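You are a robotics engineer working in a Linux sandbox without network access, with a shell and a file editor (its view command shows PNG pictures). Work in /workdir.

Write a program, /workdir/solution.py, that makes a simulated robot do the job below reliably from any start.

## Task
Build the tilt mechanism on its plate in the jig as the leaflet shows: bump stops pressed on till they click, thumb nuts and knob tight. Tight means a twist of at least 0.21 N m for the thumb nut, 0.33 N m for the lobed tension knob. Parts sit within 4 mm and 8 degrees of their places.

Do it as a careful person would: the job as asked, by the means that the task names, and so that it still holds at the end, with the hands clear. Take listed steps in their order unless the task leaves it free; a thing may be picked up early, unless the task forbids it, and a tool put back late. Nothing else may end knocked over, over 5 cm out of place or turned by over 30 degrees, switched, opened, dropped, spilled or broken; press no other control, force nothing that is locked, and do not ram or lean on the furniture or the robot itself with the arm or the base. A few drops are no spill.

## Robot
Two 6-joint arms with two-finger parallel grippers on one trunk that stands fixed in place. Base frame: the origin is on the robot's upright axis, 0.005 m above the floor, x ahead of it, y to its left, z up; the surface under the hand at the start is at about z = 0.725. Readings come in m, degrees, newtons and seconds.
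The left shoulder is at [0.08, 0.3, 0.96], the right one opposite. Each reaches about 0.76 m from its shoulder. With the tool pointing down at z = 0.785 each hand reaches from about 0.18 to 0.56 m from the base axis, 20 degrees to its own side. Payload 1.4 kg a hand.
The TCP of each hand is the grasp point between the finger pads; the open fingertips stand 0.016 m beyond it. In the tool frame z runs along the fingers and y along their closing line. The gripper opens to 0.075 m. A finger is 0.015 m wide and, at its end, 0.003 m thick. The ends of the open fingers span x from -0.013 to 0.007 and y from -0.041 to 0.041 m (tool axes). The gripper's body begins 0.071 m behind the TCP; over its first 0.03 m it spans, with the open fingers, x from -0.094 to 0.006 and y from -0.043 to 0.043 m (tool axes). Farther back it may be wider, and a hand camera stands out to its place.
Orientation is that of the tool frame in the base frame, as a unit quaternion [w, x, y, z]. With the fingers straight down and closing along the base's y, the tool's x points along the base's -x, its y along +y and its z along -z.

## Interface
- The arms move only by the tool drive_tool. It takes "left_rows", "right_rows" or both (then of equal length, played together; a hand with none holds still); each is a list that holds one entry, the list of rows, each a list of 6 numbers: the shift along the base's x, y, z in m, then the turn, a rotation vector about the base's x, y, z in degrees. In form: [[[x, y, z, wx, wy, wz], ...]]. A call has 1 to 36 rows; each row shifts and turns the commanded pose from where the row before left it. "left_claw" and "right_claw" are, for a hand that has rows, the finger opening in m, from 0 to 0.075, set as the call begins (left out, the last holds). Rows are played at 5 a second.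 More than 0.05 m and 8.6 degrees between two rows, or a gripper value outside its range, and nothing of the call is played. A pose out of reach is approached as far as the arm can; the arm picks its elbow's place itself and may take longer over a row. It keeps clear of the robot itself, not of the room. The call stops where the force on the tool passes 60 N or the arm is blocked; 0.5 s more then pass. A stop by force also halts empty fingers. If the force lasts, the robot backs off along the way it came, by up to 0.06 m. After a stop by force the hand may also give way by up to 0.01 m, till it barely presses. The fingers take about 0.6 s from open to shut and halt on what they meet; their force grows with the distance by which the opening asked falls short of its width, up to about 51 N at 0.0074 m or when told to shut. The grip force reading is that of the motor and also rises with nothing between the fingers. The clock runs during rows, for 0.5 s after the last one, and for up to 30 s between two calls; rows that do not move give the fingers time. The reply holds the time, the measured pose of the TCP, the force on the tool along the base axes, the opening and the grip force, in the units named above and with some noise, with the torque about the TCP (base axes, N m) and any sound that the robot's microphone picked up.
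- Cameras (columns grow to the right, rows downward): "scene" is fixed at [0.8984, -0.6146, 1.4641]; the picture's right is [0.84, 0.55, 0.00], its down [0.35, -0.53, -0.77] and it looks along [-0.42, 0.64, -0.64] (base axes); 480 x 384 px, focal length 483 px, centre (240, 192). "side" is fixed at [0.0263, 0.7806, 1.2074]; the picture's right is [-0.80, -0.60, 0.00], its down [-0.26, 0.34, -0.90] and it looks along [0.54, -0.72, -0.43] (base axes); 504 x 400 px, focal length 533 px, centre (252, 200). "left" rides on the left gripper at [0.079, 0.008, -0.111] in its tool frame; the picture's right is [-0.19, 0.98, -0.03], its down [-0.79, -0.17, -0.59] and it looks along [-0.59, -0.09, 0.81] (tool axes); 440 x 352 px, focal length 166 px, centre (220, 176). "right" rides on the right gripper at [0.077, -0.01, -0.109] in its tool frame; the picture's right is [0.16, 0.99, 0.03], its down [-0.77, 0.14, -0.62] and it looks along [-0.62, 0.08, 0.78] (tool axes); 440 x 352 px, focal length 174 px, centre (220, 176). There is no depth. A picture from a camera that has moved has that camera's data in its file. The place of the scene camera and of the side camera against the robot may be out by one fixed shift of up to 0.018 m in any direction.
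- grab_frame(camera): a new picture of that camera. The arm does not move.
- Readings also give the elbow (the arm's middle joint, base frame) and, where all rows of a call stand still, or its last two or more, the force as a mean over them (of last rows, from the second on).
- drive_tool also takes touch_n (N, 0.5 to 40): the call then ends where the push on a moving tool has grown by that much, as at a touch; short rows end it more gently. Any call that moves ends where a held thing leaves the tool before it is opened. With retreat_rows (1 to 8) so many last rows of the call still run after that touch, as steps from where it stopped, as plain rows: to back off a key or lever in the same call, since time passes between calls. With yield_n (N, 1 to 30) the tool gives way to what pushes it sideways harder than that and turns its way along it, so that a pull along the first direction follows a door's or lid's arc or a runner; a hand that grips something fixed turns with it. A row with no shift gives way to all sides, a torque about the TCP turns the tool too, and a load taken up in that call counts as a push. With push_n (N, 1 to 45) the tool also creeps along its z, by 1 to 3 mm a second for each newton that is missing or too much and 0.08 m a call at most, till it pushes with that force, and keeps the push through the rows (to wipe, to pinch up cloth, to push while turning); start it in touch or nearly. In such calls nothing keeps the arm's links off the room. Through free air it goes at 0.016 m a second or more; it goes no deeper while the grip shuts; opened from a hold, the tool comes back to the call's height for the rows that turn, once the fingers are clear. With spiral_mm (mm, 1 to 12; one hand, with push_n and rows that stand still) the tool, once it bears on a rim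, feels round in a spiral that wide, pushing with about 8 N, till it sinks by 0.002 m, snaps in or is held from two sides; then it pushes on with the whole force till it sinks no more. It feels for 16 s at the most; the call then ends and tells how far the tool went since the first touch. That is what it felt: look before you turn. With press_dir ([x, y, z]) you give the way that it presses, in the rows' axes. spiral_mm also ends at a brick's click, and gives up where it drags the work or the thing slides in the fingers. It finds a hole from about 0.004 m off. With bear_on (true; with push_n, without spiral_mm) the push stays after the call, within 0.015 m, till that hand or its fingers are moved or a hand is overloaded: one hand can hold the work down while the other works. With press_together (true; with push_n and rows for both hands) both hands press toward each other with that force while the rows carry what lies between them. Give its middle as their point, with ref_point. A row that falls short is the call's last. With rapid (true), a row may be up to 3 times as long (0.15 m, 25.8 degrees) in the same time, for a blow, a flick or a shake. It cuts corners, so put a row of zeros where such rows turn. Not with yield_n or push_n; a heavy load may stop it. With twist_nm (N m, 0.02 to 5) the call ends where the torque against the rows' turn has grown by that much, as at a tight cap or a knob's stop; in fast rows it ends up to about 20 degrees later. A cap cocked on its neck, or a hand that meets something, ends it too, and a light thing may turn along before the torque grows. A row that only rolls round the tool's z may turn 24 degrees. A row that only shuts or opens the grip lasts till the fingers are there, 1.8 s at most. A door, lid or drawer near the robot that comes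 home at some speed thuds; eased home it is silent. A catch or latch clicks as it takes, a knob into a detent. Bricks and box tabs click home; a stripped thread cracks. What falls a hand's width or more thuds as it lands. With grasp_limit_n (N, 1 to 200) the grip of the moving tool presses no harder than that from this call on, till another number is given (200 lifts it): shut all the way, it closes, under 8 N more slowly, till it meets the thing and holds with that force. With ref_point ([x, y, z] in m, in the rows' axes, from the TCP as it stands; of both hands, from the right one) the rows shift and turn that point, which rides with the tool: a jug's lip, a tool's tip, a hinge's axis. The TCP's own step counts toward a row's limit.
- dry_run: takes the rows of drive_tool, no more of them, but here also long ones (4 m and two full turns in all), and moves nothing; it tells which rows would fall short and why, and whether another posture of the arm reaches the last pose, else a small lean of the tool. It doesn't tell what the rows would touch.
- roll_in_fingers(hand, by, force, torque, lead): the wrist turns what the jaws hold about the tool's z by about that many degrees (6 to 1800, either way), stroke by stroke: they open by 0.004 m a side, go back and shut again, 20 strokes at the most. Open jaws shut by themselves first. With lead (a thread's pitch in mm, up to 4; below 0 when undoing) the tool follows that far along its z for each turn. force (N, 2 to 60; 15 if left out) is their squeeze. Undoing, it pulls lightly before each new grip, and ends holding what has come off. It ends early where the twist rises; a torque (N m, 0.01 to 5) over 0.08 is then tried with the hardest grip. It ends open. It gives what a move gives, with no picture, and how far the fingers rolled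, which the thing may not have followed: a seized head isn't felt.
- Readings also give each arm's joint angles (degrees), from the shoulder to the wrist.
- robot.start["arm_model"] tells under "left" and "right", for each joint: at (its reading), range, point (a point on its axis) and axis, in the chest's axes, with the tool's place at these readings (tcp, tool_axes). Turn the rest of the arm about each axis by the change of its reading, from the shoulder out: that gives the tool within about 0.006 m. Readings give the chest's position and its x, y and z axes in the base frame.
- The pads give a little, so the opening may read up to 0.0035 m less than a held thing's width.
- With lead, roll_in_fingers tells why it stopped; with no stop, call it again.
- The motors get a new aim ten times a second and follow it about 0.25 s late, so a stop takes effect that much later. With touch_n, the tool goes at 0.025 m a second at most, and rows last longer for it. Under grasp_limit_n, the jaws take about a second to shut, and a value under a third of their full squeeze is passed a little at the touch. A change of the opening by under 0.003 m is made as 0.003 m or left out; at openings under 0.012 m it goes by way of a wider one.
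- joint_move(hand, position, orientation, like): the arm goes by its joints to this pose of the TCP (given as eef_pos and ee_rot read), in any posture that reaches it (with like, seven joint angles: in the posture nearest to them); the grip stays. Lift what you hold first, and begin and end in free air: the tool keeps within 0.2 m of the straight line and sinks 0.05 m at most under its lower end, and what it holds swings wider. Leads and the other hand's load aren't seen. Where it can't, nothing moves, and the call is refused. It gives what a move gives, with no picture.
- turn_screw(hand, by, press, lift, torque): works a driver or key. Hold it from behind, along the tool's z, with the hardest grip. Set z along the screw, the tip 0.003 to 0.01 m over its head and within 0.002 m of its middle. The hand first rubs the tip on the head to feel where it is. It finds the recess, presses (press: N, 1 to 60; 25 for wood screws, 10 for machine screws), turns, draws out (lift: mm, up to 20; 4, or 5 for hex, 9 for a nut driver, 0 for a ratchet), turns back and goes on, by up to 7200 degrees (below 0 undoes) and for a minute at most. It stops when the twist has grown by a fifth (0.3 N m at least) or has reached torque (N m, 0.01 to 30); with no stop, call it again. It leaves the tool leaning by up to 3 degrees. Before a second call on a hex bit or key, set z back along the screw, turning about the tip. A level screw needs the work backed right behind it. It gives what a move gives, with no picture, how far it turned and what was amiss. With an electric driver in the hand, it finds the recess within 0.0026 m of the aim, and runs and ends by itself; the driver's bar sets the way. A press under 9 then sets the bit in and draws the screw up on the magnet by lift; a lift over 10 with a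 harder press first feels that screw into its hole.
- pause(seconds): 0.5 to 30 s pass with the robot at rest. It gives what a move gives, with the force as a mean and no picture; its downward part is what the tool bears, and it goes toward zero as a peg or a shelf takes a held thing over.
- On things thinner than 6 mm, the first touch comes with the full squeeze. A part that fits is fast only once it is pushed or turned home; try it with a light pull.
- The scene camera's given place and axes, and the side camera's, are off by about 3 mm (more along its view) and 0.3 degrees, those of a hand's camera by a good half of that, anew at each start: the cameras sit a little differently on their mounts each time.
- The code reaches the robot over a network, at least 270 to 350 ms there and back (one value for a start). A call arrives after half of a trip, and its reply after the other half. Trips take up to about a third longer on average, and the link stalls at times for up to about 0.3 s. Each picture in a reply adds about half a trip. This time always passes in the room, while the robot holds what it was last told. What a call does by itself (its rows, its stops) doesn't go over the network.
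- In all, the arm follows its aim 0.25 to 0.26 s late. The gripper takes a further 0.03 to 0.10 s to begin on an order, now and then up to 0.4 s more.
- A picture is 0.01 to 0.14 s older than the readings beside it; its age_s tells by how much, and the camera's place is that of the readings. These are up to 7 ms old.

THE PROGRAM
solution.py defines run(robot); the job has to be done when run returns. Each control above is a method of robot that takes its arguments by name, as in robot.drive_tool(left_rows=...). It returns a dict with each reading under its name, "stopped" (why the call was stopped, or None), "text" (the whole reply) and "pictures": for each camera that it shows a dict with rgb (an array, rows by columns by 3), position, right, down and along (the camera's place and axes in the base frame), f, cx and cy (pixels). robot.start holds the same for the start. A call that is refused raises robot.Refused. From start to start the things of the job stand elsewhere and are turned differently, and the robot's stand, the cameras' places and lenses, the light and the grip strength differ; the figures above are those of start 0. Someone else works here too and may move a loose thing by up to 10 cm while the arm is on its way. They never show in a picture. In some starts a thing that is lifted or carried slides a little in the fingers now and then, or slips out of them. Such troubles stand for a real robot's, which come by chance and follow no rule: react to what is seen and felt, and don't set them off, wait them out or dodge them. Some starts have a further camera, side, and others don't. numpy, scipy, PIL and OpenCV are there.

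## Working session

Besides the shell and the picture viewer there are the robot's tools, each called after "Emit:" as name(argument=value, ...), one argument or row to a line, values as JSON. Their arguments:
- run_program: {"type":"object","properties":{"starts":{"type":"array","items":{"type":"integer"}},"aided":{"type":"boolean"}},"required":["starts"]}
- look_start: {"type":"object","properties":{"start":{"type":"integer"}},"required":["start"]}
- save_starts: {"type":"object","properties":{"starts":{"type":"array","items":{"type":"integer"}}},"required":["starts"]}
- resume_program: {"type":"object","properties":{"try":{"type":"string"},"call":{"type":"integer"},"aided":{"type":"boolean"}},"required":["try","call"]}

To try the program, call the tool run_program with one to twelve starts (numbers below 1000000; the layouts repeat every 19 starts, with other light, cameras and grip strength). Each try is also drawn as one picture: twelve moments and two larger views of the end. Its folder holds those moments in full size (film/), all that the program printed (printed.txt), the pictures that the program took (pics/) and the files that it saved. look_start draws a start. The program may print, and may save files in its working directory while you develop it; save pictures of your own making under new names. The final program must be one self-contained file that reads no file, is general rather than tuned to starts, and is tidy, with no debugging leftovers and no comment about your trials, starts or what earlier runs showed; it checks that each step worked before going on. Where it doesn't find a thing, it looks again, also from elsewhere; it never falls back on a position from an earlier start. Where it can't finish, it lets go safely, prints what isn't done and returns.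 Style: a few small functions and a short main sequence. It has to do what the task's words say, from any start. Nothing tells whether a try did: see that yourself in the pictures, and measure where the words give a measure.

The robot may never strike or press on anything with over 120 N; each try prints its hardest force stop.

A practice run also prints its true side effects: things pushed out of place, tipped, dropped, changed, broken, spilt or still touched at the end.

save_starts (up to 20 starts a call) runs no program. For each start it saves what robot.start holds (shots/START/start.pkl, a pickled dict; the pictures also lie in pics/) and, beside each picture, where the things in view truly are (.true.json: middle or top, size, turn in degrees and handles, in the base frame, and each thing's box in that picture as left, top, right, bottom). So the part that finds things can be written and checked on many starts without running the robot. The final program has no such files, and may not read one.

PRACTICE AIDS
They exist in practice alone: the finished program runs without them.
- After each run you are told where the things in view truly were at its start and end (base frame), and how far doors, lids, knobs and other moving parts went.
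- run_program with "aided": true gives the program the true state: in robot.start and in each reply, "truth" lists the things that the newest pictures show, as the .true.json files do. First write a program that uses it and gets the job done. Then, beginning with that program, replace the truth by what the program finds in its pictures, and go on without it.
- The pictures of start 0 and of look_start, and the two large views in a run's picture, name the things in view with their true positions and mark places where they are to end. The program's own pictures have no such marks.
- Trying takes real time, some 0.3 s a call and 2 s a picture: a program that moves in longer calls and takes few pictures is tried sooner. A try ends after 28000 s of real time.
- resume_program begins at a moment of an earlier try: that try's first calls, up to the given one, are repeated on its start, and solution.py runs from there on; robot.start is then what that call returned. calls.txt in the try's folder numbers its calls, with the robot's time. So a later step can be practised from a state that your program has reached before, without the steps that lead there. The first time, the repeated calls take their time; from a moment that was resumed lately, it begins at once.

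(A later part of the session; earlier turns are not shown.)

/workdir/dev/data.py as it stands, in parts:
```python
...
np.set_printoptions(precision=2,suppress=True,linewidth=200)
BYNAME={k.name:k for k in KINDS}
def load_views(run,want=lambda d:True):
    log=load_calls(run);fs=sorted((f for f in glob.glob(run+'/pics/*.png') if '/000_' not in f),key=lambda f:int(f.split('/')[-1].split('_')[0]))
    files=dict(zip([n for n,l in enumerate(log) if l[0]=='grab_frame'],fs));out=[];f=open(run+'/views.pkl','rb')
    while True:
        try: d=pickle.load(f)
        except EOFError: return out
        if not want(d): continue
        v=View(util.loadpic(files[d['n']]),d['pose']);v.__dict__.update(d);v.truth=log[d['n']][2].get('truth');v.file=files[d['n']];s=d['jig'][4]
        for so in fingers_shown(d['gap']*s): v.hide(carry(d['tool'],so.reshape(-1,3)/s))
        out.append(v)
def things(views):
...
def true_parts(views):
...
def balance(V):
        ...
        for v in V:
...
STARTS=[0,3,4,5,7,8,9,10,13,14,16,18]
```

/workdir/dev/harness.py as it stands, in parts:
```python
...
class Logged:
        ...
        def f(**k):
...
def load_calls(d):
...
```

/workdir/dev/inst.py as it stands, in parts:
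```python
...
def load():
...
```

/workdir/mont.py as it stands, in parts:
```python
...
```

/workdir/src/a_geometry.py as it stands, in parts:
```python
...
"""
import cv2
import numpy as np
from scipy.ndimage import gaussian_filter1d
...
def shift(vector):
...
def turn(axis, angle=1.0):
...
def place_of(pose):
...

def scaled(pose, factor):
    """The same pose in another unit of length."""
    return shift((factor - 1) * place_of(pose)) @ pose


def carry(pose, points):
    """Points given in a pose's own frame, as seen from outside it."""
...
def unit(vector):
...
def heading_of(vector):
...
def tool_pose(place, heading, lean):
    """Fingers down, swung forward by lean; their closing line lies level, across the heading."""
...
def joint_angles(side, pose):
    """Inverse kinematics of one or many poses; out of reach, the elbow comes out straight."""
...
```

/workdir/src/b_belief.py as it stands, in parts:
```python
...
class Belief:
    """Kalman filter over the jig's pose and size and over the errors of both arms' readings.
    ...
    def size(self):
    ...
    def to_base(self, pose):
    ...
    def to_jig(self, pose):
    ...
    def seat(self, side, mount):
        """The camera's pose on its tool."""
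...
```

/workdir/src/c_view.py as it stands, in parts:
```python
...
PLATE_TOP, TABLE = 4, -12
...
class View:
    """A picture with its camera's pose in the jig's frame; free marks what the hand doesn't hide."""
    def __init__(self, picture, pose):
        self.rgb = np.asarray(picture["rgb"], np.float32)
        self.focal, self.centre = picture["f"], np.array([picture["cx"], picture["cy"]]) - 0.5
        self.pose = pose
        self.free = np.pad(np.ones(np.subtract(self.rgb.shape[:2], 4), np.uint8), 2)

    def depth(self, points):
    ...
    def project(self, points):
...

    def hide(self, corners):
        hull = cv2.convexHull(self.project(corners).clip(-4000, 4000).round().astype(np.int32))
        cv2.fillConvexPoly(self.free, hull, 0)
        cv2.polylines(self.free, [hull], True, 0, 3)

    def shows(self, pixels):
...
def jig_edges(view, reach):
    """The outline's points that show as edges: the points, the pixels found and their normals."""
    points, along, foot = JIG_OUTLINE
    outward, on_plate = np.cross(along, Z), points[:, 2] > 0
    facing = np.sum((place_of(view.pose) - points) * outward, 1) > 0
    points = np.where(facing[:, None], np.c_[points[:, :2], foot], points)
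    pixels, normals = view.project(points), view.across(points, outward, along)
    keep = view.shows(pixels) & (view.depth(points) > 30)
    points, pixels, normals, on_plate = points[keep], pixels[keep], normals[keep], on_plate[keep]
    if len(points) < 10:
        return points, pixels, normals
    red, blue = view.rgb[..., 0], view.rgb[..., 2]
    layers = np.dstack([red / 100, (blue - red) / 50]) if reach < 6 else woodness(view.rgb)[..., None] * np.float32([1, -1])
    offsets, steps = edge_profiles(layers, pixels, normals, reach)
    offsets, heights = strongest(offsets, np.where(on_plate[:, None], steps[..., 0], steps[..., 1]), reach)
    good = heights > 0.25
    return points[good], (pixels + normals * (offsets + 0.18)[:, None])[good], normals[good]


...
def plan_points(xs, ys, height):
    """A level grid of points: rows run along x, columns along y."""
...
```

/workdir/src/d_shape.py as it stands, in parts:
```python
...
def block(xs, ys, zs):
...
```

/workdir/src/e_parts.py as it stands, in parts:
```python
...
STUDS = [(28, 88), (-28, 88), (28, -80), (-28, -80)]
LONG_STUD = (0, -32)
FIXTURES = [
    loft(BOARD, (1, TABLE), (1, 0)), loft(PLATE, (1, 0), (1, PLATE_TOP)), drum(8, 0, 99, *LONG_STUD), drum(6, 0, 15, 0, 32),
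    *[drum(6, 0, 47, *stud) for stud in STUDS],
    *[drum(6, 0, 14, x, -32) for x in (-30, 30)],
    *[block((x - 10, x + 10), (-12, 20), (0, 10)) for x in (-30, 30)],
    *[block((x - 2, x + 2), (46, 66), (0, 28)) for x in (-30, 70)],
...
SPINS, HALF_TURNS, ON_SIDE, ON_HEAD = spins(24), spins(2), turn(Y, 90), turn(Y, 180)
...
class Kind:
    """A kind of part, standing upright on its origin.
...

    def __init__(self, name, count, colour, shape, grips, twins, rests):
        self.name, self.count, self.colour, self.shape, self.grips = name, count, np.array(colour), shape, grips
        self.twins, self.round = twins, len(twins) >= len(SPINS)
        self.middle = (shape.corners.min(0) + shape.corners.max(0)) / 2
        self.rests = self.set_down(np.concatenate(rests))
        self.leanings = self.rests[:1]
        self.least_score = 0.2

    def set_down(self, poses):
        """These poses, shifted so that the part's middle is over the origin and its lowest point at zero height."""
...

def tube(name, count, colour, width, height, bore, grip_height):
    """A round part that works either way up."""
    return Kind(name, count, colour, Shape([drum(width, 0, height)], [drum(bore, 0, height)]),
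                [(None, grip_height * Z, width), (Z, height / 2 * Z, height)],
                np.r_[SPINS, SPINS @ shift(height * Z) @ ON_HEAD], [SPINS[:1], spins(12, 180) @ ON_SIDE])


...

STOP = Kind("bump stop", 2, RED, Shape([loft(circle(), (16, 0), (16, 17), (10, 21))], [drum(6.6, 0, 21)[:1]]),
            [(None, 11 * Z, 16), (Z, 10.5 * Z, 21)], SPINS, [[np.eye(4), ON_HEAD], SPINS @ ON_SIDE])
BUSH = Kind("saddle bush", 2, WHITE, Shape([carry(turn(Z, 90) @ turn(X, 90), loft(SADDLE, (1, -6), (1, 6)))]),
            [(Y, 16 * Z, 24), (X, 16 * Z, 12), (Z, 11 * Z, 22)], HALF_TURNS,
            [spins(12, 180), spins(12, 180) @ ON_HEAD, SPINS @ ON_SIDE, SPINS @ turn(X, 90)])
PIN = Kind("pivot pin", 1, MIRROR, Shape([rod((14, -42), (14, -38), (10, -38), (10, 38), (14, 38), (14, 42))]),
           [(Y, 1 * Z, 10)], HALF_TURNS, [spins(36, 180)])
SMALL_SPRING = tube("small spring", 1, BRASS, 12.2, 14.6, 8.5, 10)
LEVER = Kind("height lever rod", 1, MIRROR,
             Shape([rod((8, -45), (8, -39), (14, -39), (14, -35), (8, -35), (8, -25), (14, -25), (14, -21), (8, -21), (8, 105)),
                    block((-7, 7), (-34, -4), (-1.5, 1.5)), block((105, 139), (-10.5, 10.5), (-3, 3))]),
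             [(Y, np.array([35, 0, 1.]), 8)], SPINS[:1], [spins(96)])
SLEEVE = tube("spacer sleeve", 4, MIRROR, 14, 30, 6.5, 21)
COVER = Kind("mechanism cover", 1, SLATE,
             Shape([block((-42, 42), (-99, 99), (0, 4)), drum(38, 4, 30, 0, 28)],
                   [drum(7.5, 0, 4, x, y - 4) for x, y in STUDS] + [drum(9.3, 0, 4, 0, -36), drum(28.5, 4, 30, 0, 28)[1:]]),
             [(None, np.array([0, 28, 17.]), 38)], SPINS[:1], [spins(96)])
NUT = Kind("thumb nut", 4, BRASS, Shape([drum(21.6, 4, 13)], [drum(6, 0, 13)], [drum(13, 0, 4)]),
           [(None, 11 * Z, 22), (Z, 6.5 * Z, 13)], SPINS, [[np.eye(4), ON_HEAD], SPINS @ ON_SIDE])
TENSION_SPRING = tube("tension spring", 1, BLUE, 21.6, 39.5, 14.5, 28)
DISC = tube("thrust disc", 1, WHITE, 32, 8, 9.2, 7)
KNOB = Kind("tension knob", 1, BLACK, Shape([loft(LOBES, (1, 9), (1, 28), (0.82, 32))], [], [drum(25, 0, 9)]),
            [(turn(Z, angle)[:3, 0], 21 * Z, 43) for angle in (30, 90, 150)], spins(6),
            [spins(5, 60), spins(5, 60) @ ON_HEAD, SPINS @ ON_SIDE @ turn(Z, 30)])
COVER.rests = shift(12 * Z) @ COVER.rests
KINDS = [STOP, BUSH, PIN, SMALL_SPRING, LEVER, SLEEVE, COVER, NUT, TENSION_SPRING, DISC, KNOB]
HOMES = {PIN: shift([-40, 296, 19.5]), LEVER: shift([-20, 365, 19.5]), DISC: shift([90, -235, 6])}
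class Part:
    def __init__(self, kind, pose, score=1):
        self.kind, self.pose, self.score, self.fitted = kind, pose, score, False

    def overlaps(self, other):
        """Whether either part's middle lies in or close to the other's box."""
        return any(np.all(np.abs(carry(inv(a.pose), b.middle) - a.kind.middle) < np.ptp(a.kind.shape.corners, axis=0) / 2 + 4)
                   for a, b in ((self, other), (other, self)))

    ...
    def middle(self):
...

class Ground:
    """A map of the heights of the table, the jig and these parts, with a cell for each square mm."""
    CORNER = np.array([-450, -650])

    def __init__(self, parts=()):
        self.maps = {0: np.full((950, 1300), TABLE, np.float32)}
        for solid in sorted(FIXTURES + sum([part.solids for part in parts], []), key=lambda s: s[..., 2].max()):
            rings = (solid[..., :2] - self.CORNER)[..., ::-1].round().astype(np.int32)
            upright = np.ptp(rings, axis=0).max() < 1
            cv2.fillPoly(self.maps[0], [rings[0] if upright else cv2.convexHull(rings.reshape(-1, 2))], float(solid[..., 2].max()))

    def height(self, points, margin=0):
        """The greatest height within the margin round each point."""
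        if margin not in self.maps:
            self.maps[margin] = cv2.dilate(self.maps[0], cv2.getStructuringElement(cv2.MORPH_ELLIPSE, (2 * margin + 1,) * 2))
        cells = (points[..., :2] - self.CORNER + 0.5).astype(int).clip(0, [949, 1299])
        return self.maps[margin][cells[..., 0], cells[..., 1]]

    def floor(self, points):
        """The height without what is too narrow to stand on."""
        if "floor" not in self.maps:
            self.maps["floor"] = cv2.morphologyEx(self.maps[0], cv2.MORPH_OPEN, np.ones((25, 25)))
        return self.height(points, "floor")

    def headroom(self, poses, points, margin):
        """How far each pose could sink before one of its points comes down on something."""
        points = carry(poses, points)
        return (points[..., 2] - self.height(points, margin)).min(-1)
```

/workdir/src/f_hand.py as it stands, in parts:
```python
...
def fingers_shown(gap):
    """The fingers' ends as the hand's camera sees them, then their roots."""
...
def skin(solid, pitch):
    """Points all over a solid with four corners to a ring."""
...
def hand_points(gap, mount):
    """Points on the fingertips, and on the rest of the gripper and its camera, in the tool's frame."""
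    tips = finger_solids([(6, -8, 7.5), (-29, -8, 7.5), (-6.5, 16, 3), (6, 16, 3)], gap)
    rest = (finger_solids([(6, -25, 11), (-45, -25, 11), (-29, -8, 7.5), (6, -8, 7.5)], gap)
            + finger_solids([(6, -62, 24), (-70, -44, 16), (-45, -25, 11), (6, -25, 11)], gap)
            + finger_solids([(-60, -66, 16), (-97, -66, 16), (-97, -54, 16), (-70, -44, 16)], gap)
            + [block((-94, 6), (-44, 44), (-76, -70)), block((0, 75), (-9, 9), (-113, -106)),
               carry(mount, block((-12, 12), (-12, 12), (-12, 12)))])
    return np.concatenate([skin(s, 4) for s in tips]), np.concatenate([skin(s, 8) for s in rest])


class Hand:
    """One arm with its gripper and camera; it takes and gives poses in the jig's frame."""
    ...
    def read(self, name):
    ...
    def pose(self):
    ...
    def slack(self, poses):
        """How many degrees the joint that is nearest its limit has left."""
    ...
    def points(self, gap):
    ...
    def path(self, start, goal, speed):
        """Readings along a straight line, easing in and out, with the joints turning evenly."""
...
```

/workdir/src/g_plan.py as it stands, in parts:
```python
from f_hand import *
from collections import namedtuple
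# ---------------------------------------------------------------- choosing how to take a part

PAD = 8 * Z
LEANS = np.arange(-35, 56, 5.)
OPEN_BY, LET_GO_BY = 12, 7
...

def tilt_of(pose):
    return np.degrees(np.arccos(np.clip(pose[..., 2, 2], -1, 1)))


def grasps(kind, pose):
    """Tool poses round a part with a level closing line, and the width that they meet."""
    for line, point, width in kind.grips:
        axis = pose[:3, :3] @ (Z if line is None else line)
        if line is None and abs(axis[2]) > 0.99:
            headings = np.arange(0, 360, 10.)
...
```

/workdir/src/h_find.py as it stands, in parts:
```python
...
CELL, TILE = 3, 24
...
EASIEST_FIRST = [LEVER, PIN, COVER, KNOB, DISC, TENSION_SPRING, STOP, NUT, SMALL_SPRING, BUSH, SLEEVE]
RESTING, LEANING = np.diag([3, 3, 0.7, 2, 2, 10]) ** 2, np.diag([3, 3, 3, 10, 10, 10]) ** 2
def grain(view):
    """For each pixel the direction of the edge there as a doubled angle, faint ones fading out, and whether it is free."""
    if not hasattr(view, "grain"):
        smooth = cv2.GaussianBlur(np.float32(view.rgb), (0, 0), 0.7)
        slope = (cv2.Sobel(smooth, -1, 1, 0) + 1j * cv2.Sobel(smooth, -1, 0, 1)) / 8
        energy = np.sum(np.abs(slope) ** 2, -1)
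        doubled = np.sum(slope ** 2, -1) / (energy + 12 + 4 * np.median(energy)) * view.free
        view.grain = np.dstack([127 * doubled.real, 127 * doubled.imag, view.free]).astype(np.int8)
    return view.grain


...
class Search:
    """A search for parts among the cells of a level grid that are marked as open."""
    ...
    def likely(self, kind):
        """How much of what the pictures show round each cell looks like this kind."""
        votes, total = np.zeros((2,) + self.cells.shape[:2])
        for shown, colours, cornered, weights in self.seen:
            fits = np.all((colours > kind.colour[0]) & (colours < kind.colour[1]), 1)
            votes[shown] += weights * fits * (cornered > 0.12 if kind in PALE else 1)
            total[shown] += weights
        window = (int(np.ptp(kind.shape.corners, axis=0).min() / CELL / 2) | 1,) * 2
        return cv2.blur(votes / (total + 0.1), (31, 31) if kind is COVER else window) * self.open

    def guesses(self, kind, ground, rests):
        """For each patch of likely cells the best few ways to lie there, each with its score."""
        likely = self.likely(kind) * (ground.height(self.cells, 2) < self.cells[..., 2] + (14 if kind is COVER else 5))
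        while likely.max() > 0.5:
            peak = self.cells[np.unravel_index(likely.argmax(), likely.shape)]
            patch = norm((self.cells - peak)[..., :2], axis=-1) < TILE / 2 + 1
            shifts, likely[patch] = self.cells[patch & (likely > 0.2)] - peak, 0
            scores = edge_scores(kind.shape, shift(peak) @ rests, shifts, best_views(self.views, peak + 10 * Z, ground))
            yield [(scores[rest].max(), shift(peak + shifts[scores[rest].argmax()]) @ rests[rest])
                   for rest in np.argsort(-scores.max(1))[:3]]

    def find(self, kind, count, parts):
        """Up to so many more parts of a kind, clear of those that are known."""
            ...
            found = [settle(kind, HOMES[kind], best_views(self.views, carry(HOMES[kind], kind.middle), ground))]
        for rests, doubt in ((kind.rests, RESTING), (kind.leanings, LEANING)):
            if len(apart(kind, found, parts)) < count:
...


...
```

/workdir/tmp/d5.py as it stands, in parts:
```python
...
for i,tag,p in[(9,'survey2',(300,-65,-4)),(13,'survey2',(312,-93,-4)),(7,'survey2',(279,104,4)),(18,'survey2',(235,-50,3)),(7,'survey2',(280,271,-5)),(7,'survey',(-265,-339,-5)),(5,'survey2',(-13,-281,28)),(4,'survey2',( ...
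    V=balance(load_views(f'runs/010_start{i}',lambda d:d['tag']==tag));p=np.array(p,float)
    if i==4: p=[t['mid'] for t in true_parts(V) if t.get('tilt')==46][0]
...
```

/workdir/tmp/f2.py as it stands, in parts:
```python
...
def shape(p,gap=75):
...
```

View /workdir/tmp/a.png

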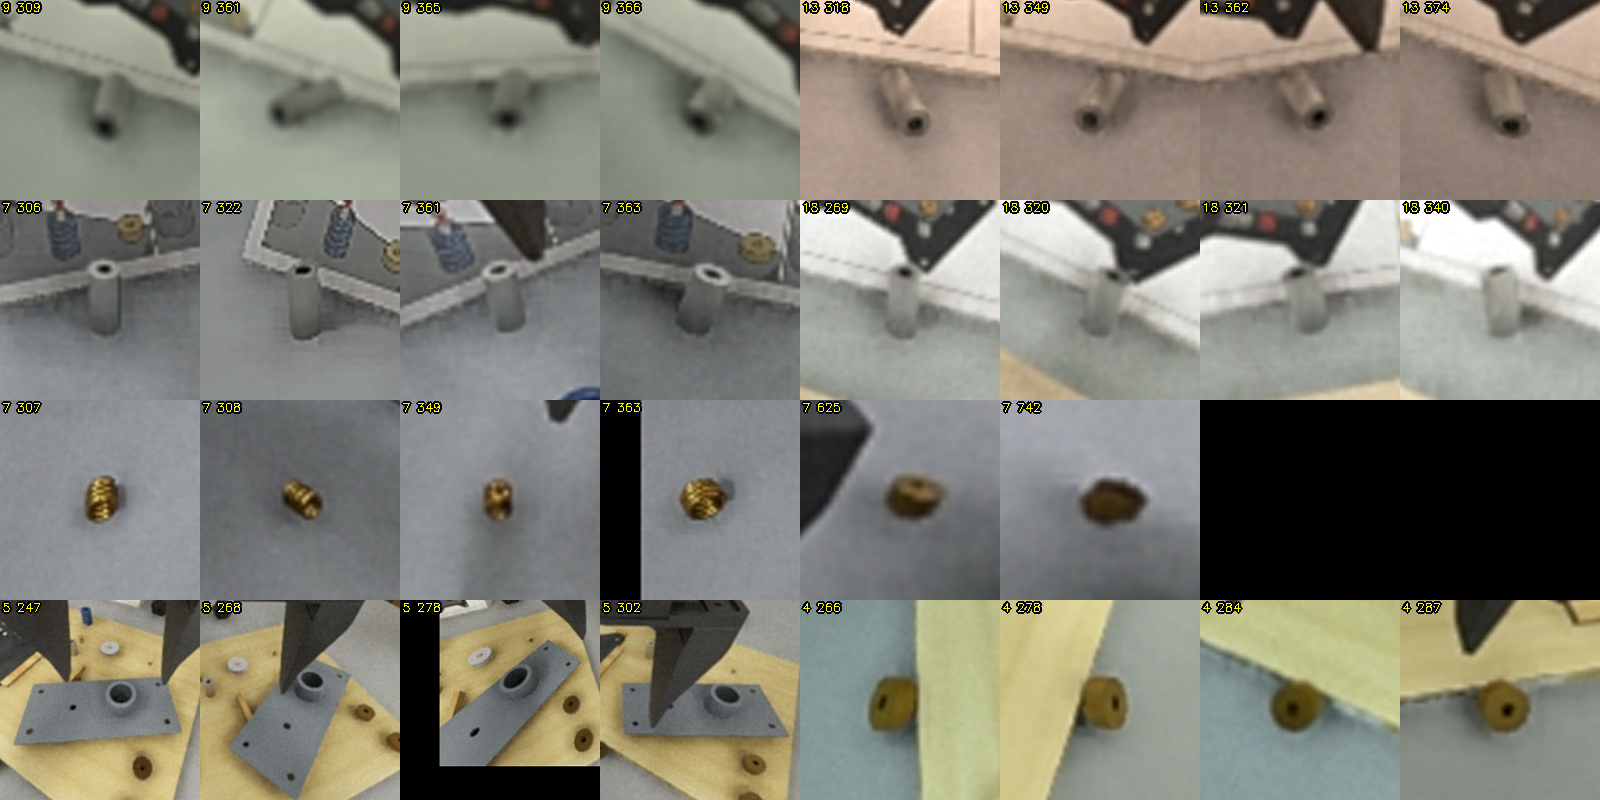

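```bash
cd /workdir && cat > tmp/st.py <<'E'
import sys;sys.path[:0]=['/workdir/dev']
from data import *
import itertools
st=pickle.load(open('shots/0/start.pkl','rb'))
class R: start=st
b=Belief();b.mean[:5]=[0,0,740,0,1];h=Hand(R,b,'left');pic=st['pictures']['left']
v=View(pic,h.mount)
for s in fingers_shown(75): v.hide(s.reshape(-1,3))
v.free=cv2.erode(v.free,np.ones((25,25)),borderValue=0,borderType=cv2.BORDER_CONSTANT);v.focal=180
P=plan_points(np.arange(200,790,20.),np.arange(-20,560,20.),0).reshape(-1,3);P=P[norm(P[:,:2]-[60,300],axis=1)<np.where(P[:,1]<150,780,735)]
C=[];Q=[]
for x,y in itertools.product(range(240,700,40),range(-20,560,40)):
    hd=round(heading_of(np.array([x-60,y-300]))/5)*5
    for lean,roll in itertools.product((-15,0,15,30,40,50),(-100,-70,-35,0,35,70,100)):
        T=tool_pose([x,y,135],hd,lean)@turn(Z,roll)
        if h.slack(T)<14 or h.slack(shift(25*Z)@T)<8 or place_of(T@h.mount)[2]<140 or carry(T,h.points(75)[1])[:,0].max()>690: continue
        v.pose=T@h.mount;d=place_of(v.pose)-P;D=norm(d,axis=1)
        C.append((x,y,hd,lean,roll));Q.append(v.shows(v.project(P))*(v.depth(P)>30)*(250/D)**2*(d[:,2]/D)**.5)
Q=np.array(Q);print(Q.shape)
N=int(sys.argv[1]);sel=[];f=lambda S:-np.exp(-S*1.2).sum(-1)
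for i in range(N): sel.append(f(Q[sel].sum(0)+Q).argmax())
for it in range(4):
    for i in range(N): sel[i]=f(Q[sel[:i]+sel[i+1:]].sum(0)+Q).argmax()
S=Q[sel].sum(0);print('min',S.min(),np.percentile(S,[5,25,50]))
A=np.array([joint_angles('left',b.to_base(tool_pose([x,y,135],hd,l)@turn(Z,r))) for x,y,hd,l,r in [C[i] for i in sel]])
A0=joint_angles('left',h.reading);A=np.r_[[A0],A];Dm=np.abs(A[:,None]-A).max(-1)+.3*np.abs(A[:,None]-A).sum(-1);o=list(range(1,N+1));L=lambda o:sum(Dm[a,c] for a,c in zip([0]+o,o+[0]))
rng=np.random.default_rng(0)
for it in range(40000):
    i,j=sorted(rng.integers(0,N+1,2));n=o[:i]+o[i:j][::-1]+o[j:]
    if L(n)<L(o)+8*rng.exponential()*(1-it/35000): o=n
print([C[sel[i-1]] for i in o],L(o))
G=np.full((30,29),np.nan);G[((P[:,0]-200)//20).astype(int),((P[:,1]+20)//20).astype(int)]=S
for r in G[::-2]: print(' '.join('%.1f'%x if x==x else '   ' for x in r[::-2]))
E
python tmp/st.py 13
```

```text
(4895, 862)
min 0.9519027033786726 [1.7  2.25 2.74]
[(320, 300, 0, -15, 0), (360, 460, 30, 15, 100), (560, 420, 15, 30, 100), (640, 420, 10, 40, 100), (520, 420, 15, 15, 100), (520, 300, 0, 0, 100), (520, 140, -20, 15, 70), (600, 260, -5, 30, 0), (600, 100, -20, 30, -100), (480, 100, -25, 0, -100), (280, 140, -35, -15, -70), (320, 180, -25, -15, -35), (360, 220, -15, -15, -35)] 890.8732662498513
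            2.1 2.0 1.3 1.3 1.2 1.2 1.3 1.2 1.7 1.9 1.7    
1.8 2.2 2.3 2.4 2.4 1.8 2.1 1.9 1.8 2.2 2.2 2.1 2.2 2.1 1.6
1.9 2.7 2.7 2.7 2.3 2.8 2.5 2.3 2.3 2.5 2.7 2.7 2.5 2.5 2.1
1.9 3.2 3.2 3.0 2.3 2.6 2.7 2.6 2.3 3.0 2.8 2.7 2.7 2.3 2.5
2.2 3.1 3.8 3.7 1.8 3.3 2.8 2.6 3.3 2.2 1.9 3.1 2.4 2.4 2.0
2.5 3.5 3.5 3.4 3.0 2.3 3.8 4.2 3.1 2.5 3.0 3.6 3.4 3.3 2.0
1.5 3.7 3.7 3.2 3.1 2.5 2.8 2.8 3.0 4.4 3.2 3.7 2.9 3.4 2.1
1.7 2.8 2.8 2.8 2.9 2.2 2.8 3.2 3.0 3.7 3.5 3.2 3.0 2.7 2.4
3.2 2.9 2.8 2.9 2.5 3.1 3.5 3.2 3.4 3.0 2.3 2.8 2.0 2.4 1.6
2.5 2.4 2.9 3.1 2.9 1.9 2.6 2.1 3.1 1.6 2.3 2.6 3.4 3.2 1.8
2.5 2.7 3.4 2.9 3.1 2.4 2.2 2.9 3.8 3.3 3.0 2.9 3.8 2.1 1.8
1.9 2.1 2.9 2.7 2.1 2.2 3.0 3.4 3.1 4.6 2.7 4.1 3.9 2.7 1.5
1.7 2.1 2.2 2.8 2.8 3.2 3.4 3.5 4.3 3.8 4.3 4.1 3.2 2.8 1.9
1.8 2.2 2.4 2.6 3.4 4.0 3.2 3.4 4.1 3.7 3.9 4.2 3.3 2.9 1.7
1.4 1.8 2.4 2.6 2.9 3.4 3.6 3.7 3.6 2.8 2.5 2.4 2.2 2.4 1.0
```

```bash
cd /workdir
python - <<'E'
import re
s=open('/workdir/src/c_view.py').read()
s=s.replace('''        self.rgb = np.asarray(picture["rgb"], np.float32)
''','''        self.pixels = np.array(picture["rgb"], np.uint8)
''').replace("np.subtract(self.rgb.shape[:2], 4), np.uint8), 2)\n","""np.subtract(self.pixels.shape[:2], 4), np.uint8), 2)

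    @property
    def rgb(self):
        return np.float32(self.pixels)
""")
s=s.replace('''    def hide(self, corners):
        hull = cv2.convexHull(self.project(corners).clip(-4000, 4000).round().astype(np.int32))
        cv2.fillConvexPoly(self.free, hull, 0)
        cv2.polylines(self.free, [hull], True, 0, 3)
''','''    def without(self, solids):
        """The same view, but blind where these solids are."""
        view = copy(self)
        view.free = self.free.copy()
        for corners in (solid.reshape(-1, 3) for solid in solids if self.depth(solid).max() > 10):
            hull = cv2.convexHull(self.project(corners).clip(-4000, 4000).round().astype(np.int32))
            cv2.fillConvexPoly(view.free, hull, 0)
            cv2.polylines(view.free, [hull], True, 0, 3)
        return view
''')
s=s.replace("    red, blue = view.rgb[..., 0], view.rgb[..., 2]\n    layers","    red, _, blue = cv2.split(view.rgb)\n    layers")
open('/workdir/src/c_view.py','w').write(s)
s=open('/workdir/src/a_geometry.py').read()
s=s.replace("import cv2\n","from collections import namedtuple\nfrom copy import copy\n\nimport cv2\n",1)
s=s.replace('''def scaled(''','''def tilt_of(pose):
    return np.degrees(np.arccos(np.clip(pose[..., 2, 2], -1, 1)))


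def raised(pose, height):
    return shift(np.asarray(height, float)[..., None] * Z) @ pose


def scaled(''',1)
open('/workdir/src/a_geometry.py','w').write(s)
s=open('/workdir/src/e_parts.py').read()
a=s.index('class Ground')
s=s[:a]+'''class Ground:
    """A map of the heights of the table, the jig and these parts: half mm over the table for each square mm."""
    CORNER, SIZE = np.array([-450, -700]), (950, 1400)

    def __init__(self, parts=()):
        self.maps = {0: np.zeros(self.SIZE, np.uint8)}
        for solid in sorted(FIXTURES + sum([part.solids for part in parts], []), key=lambda s: s[..., 2].max()):
            rings = (solid[..., :2] - self.CORNER)[..., ::-1].round().astype(np.int32)
            outline = rings[0] if np.ptp(rings, axis=0).max() < 1 else cv2.convexHull(rings.reshape(-1, 2))
            cv2.fillPoly(self.maps[0], [outline], 2 * float(solid[..., 2].max() - TABLE))

    def height(self, points, margin=0):
        """The greatest height within the margin round each point, or the least for a margin below zero."""
        if margin not in self.maps:
            disc = cv2.getStructuringElement(cv2.MORPH_ELLIPSE, (2 * abs(margin) + 1,) * 2)
            self.maps[margin] = (cv2.dilate if margin > 0 else cv2.erode)(self.maps[0], disc)
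        rows, columns = ((points[..., k] + (0.5 - self.CORNER[k])).astype(int).clip(0, self.SIZE[k] - 1) for k in (0, 1))
        return self.maps[margin][rows, columns] / 2 + TABLE

    def floor(self, points):
        """The height without what is too narrow to stand on."""
        if "floor" not in self.maps:
            self.maps["floor"] = cv2.morphologyEx(self.maps[0], cv2.MORPH_OPEN, np.ones((25, 25)))
        return self.height(points, "floor")

    def headroom(self, poses, points, margin):
        """How far each pose could sink before one of its points comes down on something."""
        points = carry(poses, points)
        return (points[..., 2] - self.height(points, margin)).min(-1)
'''
s=s.replace("def __init__(self, name, count, colour, shape, grips, twins, rests):\n        self.name, self.count, self.colour, self.shape, self.grips = name, count, np.array(colour), shape, grips",
"def __init__(self, name, colour, least_score, shape, grips, twins, rests):\n        self.name, self.colour, self.least_score, self.shape, self.grips = name, np.array(colour), least_score, shape, grips")
s=s.replace('''        self.leanings = self.rests[:1]
        self.least_score = 0.2
''','')
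s=s.replace('def tube(name, count, colour,','def tube(name, colour, least_score,').replace('Kind(name, count, colour,','Kind(name, colour, least_score,')
for nm,sc in {'bump stop':.42,'saddle bush':.36,'pivot pin':.3,'small spring':.28,'height lever rod':.36,'spacer sleeve':.38,'mechanism cover':.45,'thumb nut':.48,'tension spring':.3,'thrust disc':.6,'tension knob':.55}.items():
    s,n=re.subn(r'\("%s", \d, (\w+),'%nm,r'("%s", \1, %s,'%(nm,sc),s);assert n==1,nm
s=s.replace("[(Y, 1 * Z, 10)]","[(Y, np.array([x, 0, 1.]), 10) for x in (-5, 5)]")
s=s.replace("[(turn(Z, angle)[:3, 0], 21 * Z, 43) for angle in (30, 90, 150)]","[(turn(Z, angle)[:3, 0], 20 * Z, 43 if angle % 60 else 47.7) for angle in range(0, 180, 30)]")
a=s.index("KINDS = [");b=s.index("HOMES = ")
s=s[:a]+'''
# Where the parts go, in the leaflet's order, and from how far above that they first meet their seat.
Seat = namedtuple("Seat", "kind pose depth")
SEATS = [
    *[Seat(STOP, shift([x, -32, 4]), 10) for x in (30, -30)],
    *[Seat(BUSH, shift([x, 4, 4]), 6) for x in (30, -30)],
    Seat(PIN, shift([0, 4, 19.5]), 11),
    Seat(SMALL_SPRING, shift([0, 32, 4]), 11),
    Seat(LEVER, shift([0, 56, 20.5]), 11),
    *[Seat(SLEEVE, shift([*stud, 4]), 43) for stud in STUDS],
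    Seat(COVER, shift([0, 4, 34]), 65),
    *[Seat(NUT, shift([*stud, 38]), 9) for stud in STUDS],
    Seat(TENSION_SPRING, shift([*LONG_STUD, 38]), 61),
    Seat(DISC, shift([*LONG_STUD, 78]), 21),
    Seat(KNOB, shift([*LONG_STUD, 86]), 13)]
'''+s[b:]
s=s.replace("self.kind, self.pose, self.score, self.fitted = kind, pose, score, False","self.kind, self.pose, self.score, self.seat = kind, pose, score, None")
open('/workdir/src/e_parts.py','w').write(s)
E
cat dev/dry.py dev/replay.py; cat runs/010_start0/calls.txt | head -8; python - <<'E'
import sys;sys.path[:0]=['/workdir/dev']
from harness import *
L=load_calls('/workdir/runs/010_start0');print(L[1][2]['text'][:1500]);print(L[2][2].keys())
E
```

```text
"a kinematic stand-in for the robot to catch crashes and refused rows before a real run"
import sys,pickle,os;sys.path[:0]=['/workdir/src','/workdir/dev','/workdir']
from i_bench import *
class Dry:
    class Refused(Exception): pass
    def __init__(s,i):
        s.start=pickle.load(open(f'/workdir/shots/{i}/start.pkl','rb'));s.T={};s.M={};s.g={};s.t=0
        for h in('left','right'):
            w,x,y,z=s.start[h+'_ee_rot'];T=shift(1e3*np.array(s.start[h+'_eef_pos']));T[:3,:3]=Rotation.from_quat([x,y,z,w]).as_matrix();s.T[h]=T;s.M[h]=inv(T)@camera_pose(s.start['pictures'][h]);s.g[h]=.075
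    def reply(s):
        r=dict(s.start,t=s.t,stopped=None,text='')
        for h,T in s.T.items(): r[h+'_eef_pos']=place_of(T)/1e3;r[h+'_ee_rot']=np.roll(Rotation.from_matrix(T[:3,:3]).as_quat(),1);r[h+'_gripper_width']=s.g[h]
        return r
    def drive_tool(s,**k):
        for h in s.T:
            for r in k.get(h+'_rows',[[]])[0]:
                r=np.array(r);assert norm(r[:3])<=.05 and norm(r[3:])<=8.6,r
                s.T[h]=stepped(s.T[h],r*[1e3,1e3,1e3,1,1,1]);s.t+=.2;q=joint_angles(h,s.T[h])
                if np.minimum(q-JOINT_LOW,JOINT_HIGH-q).min()<-2: print('limit',h,q.round(),place_of(s.T[h]).round())
            s.g[h]=k.get(h+'_claw',s.g[h])
        s.t+=.85;return s.reply()
    def grab_frame(s,camera):
        p=dict(s.start['pictures'][camera]);s.t+=.5
        if camera in s.T:
            C=s.T[camera]@s.M[camera];p.update(position=place_of(C)/1e3,right=C[:3,0],down=C[:3,1],along=C[:3,2],rgb=p['rgb']*0+128)
        return {'pictures':{camera:p}}
if __name__=='__main__':
    i=int(sys.argv[1]);d=f'/workdir/tmp/dry_start{i}';os.system(f'rm -rf {d};mkdir -p {d}');os.chdir(d)
    import solution;solution.run(Dry(i));print(open('log.txt').read())
"replay a logged run (calls.pkl + pics) through fresh Hand/Belief objects"
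import sys,glob,pickle;sys.path[:0]=['/workdir/src','/workdir/dev','/workdir']
from f_hand import *
from harness import load_calls
import util
class Fake:
    def __init__(s,run):
        s.run=run;s.log=load_calls(run);s.n=0
        fs=sorted((f for f in glob.glob(run+'/pics/*.png') if '/000_' not in f),key=lambda f:int(f.split('/')[-1].split('_')[0]));s.files=dict(zip([n for n,l in enumerate(s.log) if l[0]=='grab_frame'],fs))
        s.start=dict(s.log[0][2]);s.start['pictures']={c:util.loadpic(f'{run}/pics/000_{c}') for c in('left','right','scene')}
    def grab_frame(s,camera): return {'pictures':{camera:util.loadpic(s.files[s.n])}}
def replay(run,fingers=lambda h:h.gap*h.belief.size>70):
    r=Fake(run);b=Belief();H={h:Hand(r,b,h) for h in('left','right')};p=r.start['pictures']['scene']
    J=b.to_base(search_jig(View(p,b.to_jig(camera_pose(p))),200));b.mean[:4]=np.r_[place_of(J),turn_of(J)[2]]
    for n,(name,k,rep) in enumerate(r.log[1:],1):
        r.n=n
        if name=='grab_frame':
            c=k['camera'];yield n,name,k,H,(H[c].look(fingers(H[c])) if c in H else None)
        else:
            for h in H.values():
                if h.side+'_eef_pos' in rep and (h.side+'_rows' in k or k.get('hand')==h.side): h.take(rep)
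            yield n,name,k,H,None
1 2.2 s drive_tool
2 5.3 s drive_tool
3 5.6 s grab_frame
4 9.6 s drive_tool
5 9.9 s grab_frame
6 12.9 s drive_tool
7 13.2 s grab_frame
8 16.4 s drive_tool
t: 2.2
left_eef_pos: [0.3023, 0.2971, 1.0271]
left_ee_rot: [0.005, -0.001, 1.0, -0.003]
left_force: [0.2, -0.1, -0.2]
left_ft_torque: [0.02, 0.01, 0.0]
left_gripper_width: 0.0749
left_grip_force: 0.0
left_joint angles: [0.4, 3.4, 0.0, 90.3, 85.8, 89.7, 0.6]
left_elbow: [0.0959, 0.2998, 1.2239]
right_eef_pos: [0.2691, -0.4296, 0.9293]
right_ee_rot: [-0.004, 0.255, 0.967, -0.001]
right_force: [-1.4, 2.2, -0.4]
right_ft_torque: [-0.01, 0.0, 0.03]
right_gripper_width: 0.0749
right_grip_force: 0.1
right_joint angles: [-31.3, 5.5, 0.0, 110.5, 64.4, 90.2, -1.7]
right_elbow: [0.0989, -0.3231, 1.2231]
right joints allow a turn about the tool's z of: [120.0, -120.0]
chest position: [-0.0001, -0.0001, 0.96]
chest axes: [[1.0, 0.0, 0.0], [0.0, 1.0, 0.0], [0.0, 0.0, 1.0]]
dict_keys(['stopped', 'text', 't', 'left_eef_pos', 'left_ee_rot', 'left_force', 'left_ft_torque', 'left_gripper_width', 'left_grip_force', 'left_joint angles', 'left_elbow', 'right_eef_pos', 'right_ee_rot', 'right_force', 'right_ft_torque', 'right_gripper_width', 'right_grip_force', 'right_joint angles', 'right_elbow', "left joints allow a turn about the tool's z of", 'chest position', 'chest axes', 'truth'])
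```

```bash
cd /workdir && cat > src/g_plan.py <<'E'
from f_hand import *
# ---------------------------------------------------------------- choosing how to move a part

PAD = 8 * Z
LEANS, HEADINGS = np.arange(-40, 61, 4.), np.arange(-180, 180, 12.)
ATTITUDES = tool_pose(0 * Z, *np.meshgrid(HEADINGS, LEANS)).reshape(-1, 4, 4)
Way = namedtuple("Way", "cost hand grasp width goal", defaults=[np.inf, None, None, 0, None])


def lean_of(tool):
    return 180 - tilt_of(tool)


def grasps(kind, pose):
    """For each grip the tool poses round a part, and the width that they meet."""
    for line, point, width in kind.grips:
        axis, headings, slant = pose[:3, :3] @ (Z if line is None else line), HEADINGS, np.eye(4)
        if line is None and abs(axis[2]) < 0.99:
            headings = heading_of(axis) + np.array([0, 180])
        elif line is not None:
            headings, slant = heading_of(axis) + np.array([90, -90]), turn(unit(np.cross(axis, Z)), np.degrees(np.arcsin(axis[2].clip(-1, 1))))
        if tilt_of(slant) < 40:
            tools = tool_pose(0 * Z, *np.meshgrid(headings, LEANS)).reshape(-1, 4, 4)
            yield shift(carry(pose, point)) @ slant @ tools @ shift(-PAD), width


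def strain(hand, tools):
    """What speaks against these tool poses for the arm; infinite where they or the room above them are out of reach."""
    slack = np.minimum(hand.slack(tools), hand.slack(raised(tools, 40)) + 2)
    return np.where(slack < 4, np.inf, np.maximum(25 - slack, 0) ** 2 / 150)


def clearance(hand, ground, tools, gap):
    """How far the hand could sink from these poses, and a cost for things that stand close by."""
    tips, rest = hand.points(gap)
    room = np.minimum(ground.headroom(tools, tips, 1) - 1.5, ground.headroom(tools, rest, 3) - 2)
    near = [ground.headroom(tools, points, margin) - np.minimum(room, 0) for points, margin in ((tips, 4), (rest, 9))]
    return room, np.clip(-near[0] / 3, 0, 1.5) + np.clip(-near[1] / 5, 0, 1.5)


def opening(hand, ground, tool, width):
    """The widest useful opening of the fingers for which there is room at this pose."""
    gaps = width + np.array([24, 18, 12, 8])
    rooms, crowds = np.array([clearance(hand, ground, tool, gap) for gap in gaps]).T
    return gaps[np.argmin(crowds + np.maximum(-rooms, 0) + np.arange(4) / 4)]


def picks(hand, ground, kind, pose, care=1):
    """The ways in which a hand can take a part, the best first."""
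    ways = []
    for tools, width in grasps(kind, pose):
        costs = strain(hand, tools) + (care * lean_of(tools) / 40) ** 2
        tools, costs = tools[costs < np.inf], costs[costs < np.inf]
        room, crowd = clearance(hand, ground, tools, width + 10)
        lifts = np.maximum(-room, 0)
        ways += [Way(cost + lift / 5, hand, raised(tool, lift), width)
                 for cost, tool, lift in zip(costs + crowd, tools, lifts) if lift < 5]
    return sorted(ways, key=lambda way: way.cost)


def placing(way, ground, hold, goals, costs, bound=np.inf):
    """The way with the best of these goals for a part that sits in the hand as hold tells; none if it costs over the bound."""
    tools, best = goals @ inv(hold), Way(bound)
    costs = way.cost + costs + strain(way.hand, tools) + (lean_of(tools) / 40) ** 2 + np.where(lean_of(tools) > 64, np.inf, 0)
    for some in np.array_split(np.argsort(costs), len(costs) // 60 + 1)[:12]:
        if costs[some[0]] < best.cost:
            rooms, crowds = np.array([clearance(way.hand, ground, tools[some], way.width + more) for more in (0, 8)]).swapaxes(0, 1)
            totals = np.where(rooms.min(0) < -1, np.inf, costs[some] + crowds.mean(0))
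            if totals.min() < best.cost:
                best = way._replace(cost=totals.min(), goal=goals[some[totals.argmin()]])
    return best


def best_way(ways, ground, part, goals_for):
    """The cheapest of these picks together with a placing; goals_for gives the goals and their costs for a hand and hold."""
    best, tried = Way(), set()
    for way in ways:
        hold = inv(way.grasp) @ part.pose
        likeness = way.hand, way.width, *(hold[:3, 2:] if part.kind.round else hold).round(1).ravel()
        if way.cost < best.cost and likeness not in tried:
            tried.add(likeness)
            goals, costs = goals_for(way.hand, hold)
            if len(goals):
                best = min(best, placing(way, ground, hold, goals, costs, best.cost), key=lambda way: way.cost)
    return best


def onto(seat):
    """Goals on a seat; the tool has to stand upright to turn a thread, and had better do so elsewhere."""
    goals = seat.pose @ seat.kind.twins

    def goals_for(hand, hold):
        return goals, (lean_of(goals @ inv(hold)) / (2 if seat.kind in (NUT, KNOB) else 16)) ** 2
    return goals_for


def free_spots(hands, ground, kind):
    """Level places with room for a part, and a cost for the things round them."""
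    spots = plan_points(np.arange(-320, 200, 15.), np.arange(-440, 440, 15.), 0).reshape(-1, 3)
    spots[:, 2] = ground.height(spots)
    radius = int(np.ptp(kind.shape.corners, axis=0)[:2].max() / 2)
    free = (ground.height(spots, radius + 14) == ground.height(spots, -radius - 8)) & np.isin(spots[:, 2], (0, TABLE))
    ahead = place_of(hands[0].belief.to_base(shift(spots)))[:, 0]
    spots = spots[free & (ahead > 240) & (ahead < 560)]
    return spots, sum(np.clip(ground.height(spots, radius + more) - spots[:, 2], 0, 30) / 50 for more in (25, 45))


def ease(hand, places):
    """The strain of reaching straight down to these places."""
    shoulder = place_of(hand.belief.to_jig(shift(SHOULDER[hand.side])))
    return strain(hand, tool_pose(places + 15 * Z, heading_of(places - shoulder), 0 * places[..., 0]))


def aside(kind, spots, spot_costs, lying):
    """Goals on free spots: standing, or else lying in line with the arm so that the part can be stood up from there."""
    def goals_for(hand, hold):
        poses = ATTITUDES @ hold
        tilts = tilt_of(poses)
        off = np.abs(tilts - 90) if lying else np.minimum(tilts, 180 - tilts if kind.reversible else 180)
        poses, off = kind.set_down(poses[off < kind.sway]), off[off < kind.sway]
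        costs = spot_costs[:, None] + 3 * (off / kind.sway) ** 2
        if lying:
            outward = unit(spots - place_of(hand.belief.to_jig(shift(SHOULDER[hand.side]))) * [1, 1, 0])
            costs = costs + 12 * np.cross(outward[:, None], poses[:, :3, 2])[..., 2] ** 2
        return (shift(spots)[:, None] @ poses).reshape(-1, 4, 4), costs.ravel()
    return goals_for


def plan(hands, parts, part, seat=None):
    """The next move of a part toward its seat: there, or else to where it stands better, or else to where it lies better.

    Returns the way and whether it ends on the seat. With no seat, the part is only to be stood up.
    """
    ground, rest = Ground(parts), Ground([other for other in parts if other is not part])
    ways = sorted(sum([picks(hand, rest, part.kind, part.pose) for hand in hands], []), key=lambda way: way.cost)
    direct = best_way(ways, rest, part, onto(seat)) if seat else Way()
    if direct.cost < 6 or part.kind in (COVER, LEVER, PIN):
        return direct, True
    spots, costs = free_spots(hands, rest, part.kind)
    onward = costs + np.min([ease(hand, spots) + (ease(hand, place_of(seat.pose)) if seat else 0) for hand in hands], 0).clip(0, 8)
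    few = np.argsort(onward)[:200:4]
    standing = best_way(ways, rest, part, aside(part.kind, spots[few], onward[few], False))
    if direct.cost < standing.cost + 4:
        return direct, True
    if standing.hand:
        return standing, False
    near = [norm(place_of(hand.belief.to_base(shift(spots)))[:, :2] - SHOULDER[hand.side][:2], axis=1) for hand in hands]
    onward = costs + (np.abs(np.min(near, 0) - 290) / 40) ** 2
    few = np.argsort(onward)[:100:3]
    return best_way(ways, rest, part, aside(part.kind, spots[few], onward[few], True)), False
E
python - <<'E'
s=open('/workdir/src/e_parts.py').read()
s=s.replace('''        self.twins, self.round = twins, len(twins) >= len(SPINS)
''','''        self.twins, self.round, self.reversible = twins, len(twins) >= len(SPINS), len(twins) > len(SPINS)
        self.size = np.ptp(shape.corners, axis=0)
        self.sway = min(0.55 * np.degrees(np.arctan2(self.size[:2].min(), self.size[2])), 17)
''')
s=s.replace("[(None, grip_height * Z, width), (Z, height / 2 * Z, height)]","[(None, grip_height * Z, width), (None, (height - grip_height) * Z, width), (Z, height / 2 * Z, height)]")
s=s.replace("np.ptp(a.kind.shape.corners, axis=0)","a.kind.size")
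open('/workdir/src/e_parts.py','w').write(s)
s=open('/workdir/src/g_plan.py').read()
s=s.replace("np.ptp(kind.shape.corners, axis=0)","kind.size").replace("    ground, rest = Ground(parts), Ground(","    rest = Ground(")
open('/workdir/src/g_plan.py','w').write(s)
s=open('/workdir/src/h_find.py').read()
s=s.replace("np.ptp(kind.shape.corners, axis=0)","kind.size").replace("np.float32(view.rgb)","view.rgb")
s=s.replace("(14 if kind is COVER else 5)","(16 if kind is COVER else 2)")
s=s.replace("while likely.max() > 0.5:","while likely.max() > {COVER: 0.9 * top, SMALL_SPRING: 0.25}.get(kind, 0.5):").replace("        while likely.max() >","        top = likely.max()\n        while likely.max() >")
s=s.replace("cv2.blur(votes / (total + 0.1), (31, 31) if kind is COVER else window) * self.open","cv2.blur(votes / (total + 0.1) * self.open, (31, 31) if kind is COVER else window) * self.open")
s=s.replace("for rests, doubt in ((kind.rests, RESTING), (kind.leanings, LEANING)):","for rests, doubt in ((kind.rests, RESTING),):")
open('/workdir/src/h_find.py','w').write(s)
s=open('/workdir/src/f_hand.py').read()
s=s.replace("block((0, 75), (-9, 9), (-113, -106)),","block((0, 75), (-9, 9), (-113, -106)), block((-76, -12), (-32, 32), (-200, -76)),")
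s=s.replace("    return np.concatenate([skin(s, 4) for s in tips]), np.concatenate([skin(s, 8) for s in rest])","    return np.concatenate([skin(s, 4) for s in tips]), np.concatenate([skin(s, 8 if s[..., 2].min() > -150 else 25) for s in rest])")
open('/workdir/src/f_hand.py','w').write(s)
s=open('/workdir/dev/data.py').read()
s=s.replace("BYNAME={k.name:k for k in KINDS}","KINDS=EASIEST_FIRST;BYNAME={k.name:k for k in KINDS};COUNT={k:sum(s.kind is k for s in SEATS) for k in KINDS}")
s=s.replace("        for so in fingers_shown(d['gap']*s): v.hide(carry(d['tool'],so.reshape(-1,3)/s))\n        out.append(v)","        out.append(v.without([carry(d['tool'],so/s) for so in fingers_shown(d['gap']*s)]))")
open('/workdir/dev/data.py','w').write(s)
E
cat > tmp/mk.py <<'E'
"cache the parts found in run 010 (truth fills the gaps) for planner tests"
import sys,time;sys.path[:0]=['/workdir/dev']
from data import *
tag=sys.argv[1];out={}
for i in STARTS:
    j0=load_views(f'runs/010_start{i}',lambda d:d['tag']=='survey' and d['n']>44)[-1].jig
    V=balance(load_views(f'runs/010_start{i}',lambda d:d['tag']==tag));T=true_parts(V);t=time.time();j=V[-1].jig
    cells=plan_points(np.arange(-380,430,CELL),np.arange(-600,600,CELL),0);base=carry(shift(j[:3])@turn(Z,j[3]),cells*j[4]);first=carry(inv(shift(j0[:3])@turn(Z,j0[3])),base)/j[4]
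    S=Search(V,cells,(base[...,0]>190)&(first[...,0]<np.where(np.abs(first[...,1])<245,220,290))&(np.abs(first[...,1])<520));parts=[];o=[]
    for k in EASIEST_FIRST:
        F=S.find(k,COUNT[k],parts)
        for p in F[:]:
            if k not in(KNOB,NUT) and not any(t['name']==k.name and norm(p.middle-t['mid'])<8 for t in T): o.append('false %s %s %.2f'%(k.name,p.middle.round(),p.score));F.remove(p)
        for t in T:
            if t['name']==k.name and not any(norm(p.middle-t['mid'])<8 for p in F):
                o.append('miss %s %s'%(k.name,t['mid'].round()));q=turn(Z,t['yawj']+90*(k is COVER))@turn(Y,90*(t.get('tilt',0)>45)) if k is not SLEEVE or not t.get('tilt') else turn(Y,90)
                F.append(Part(k,shift([*t['mid'][:2],Ground().floor(t['mid'])+12*(k is COVER)])@k.set_down(q[None])[0]))
        parts+=F
    out[i]=(j,[(p.kind.name,p.pose) for p in parts]);print(tag,i,o,flush=True)
pickle.dump(out,open(f'tmp/parts_{tag}.pkl','wb'))
E
time (python tmp/mk.py survey > tmp/o1.txt 2>&1 & python tmp/mk.py survey2 > tmp/o2.txt 2>&1; wait); cat tmp/o1.txt tmp/o2.txt
```

```text
survey 0 []
survey 3 []
survey 4 []
survey 5 []
survey 7 ['miss thumb nut [-265. -339.   -5.]', 'false spacer sleeve [197. 151.  -5.] 0.42', 'miss spacer sleeve [188. 177.   4.]']
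survey 8 []
survey 9 ['miss spacer sleeve [205. -66.  -4.]']
survey 10 ['false saddle bush [ 207. -137.   -6.] 0.39', 'miss saddle bush [-132.  -27.    3.]']
survey 13 ['false spacer sleeve [-62. 309.   7.] 0.41', 'miss spacer sleeve [197. -40.  -4.]']
survey 14 []
survey 16 []
survey 18 ['false spacer sleeve [194. 208.  -5.] 0.40', 'miss spacer sleeve [189. -43.   3.]']
survey2 0 []
survey2 3 []
survey2 4 ['miss mechanism cover [ -15. -253.   28.]']
survey2 5 ['miss mechanism cover [ -13. -281.   28.]']
survey2 7 ['miss thumb nut [-274. -417.   -5.]']
survey2 8 []
survey2 9 []
survey2 10 []
survey2 13 []
survey2 14 []
survey2 16 []
survey2 18 ['false spacer sleeve [ -79. -103.   10.] 0.40', 'miss spacer sleeve [235. -50.   3.]']
real	3m28.578s
user	6m33.633s
sys	0m3.252s
```

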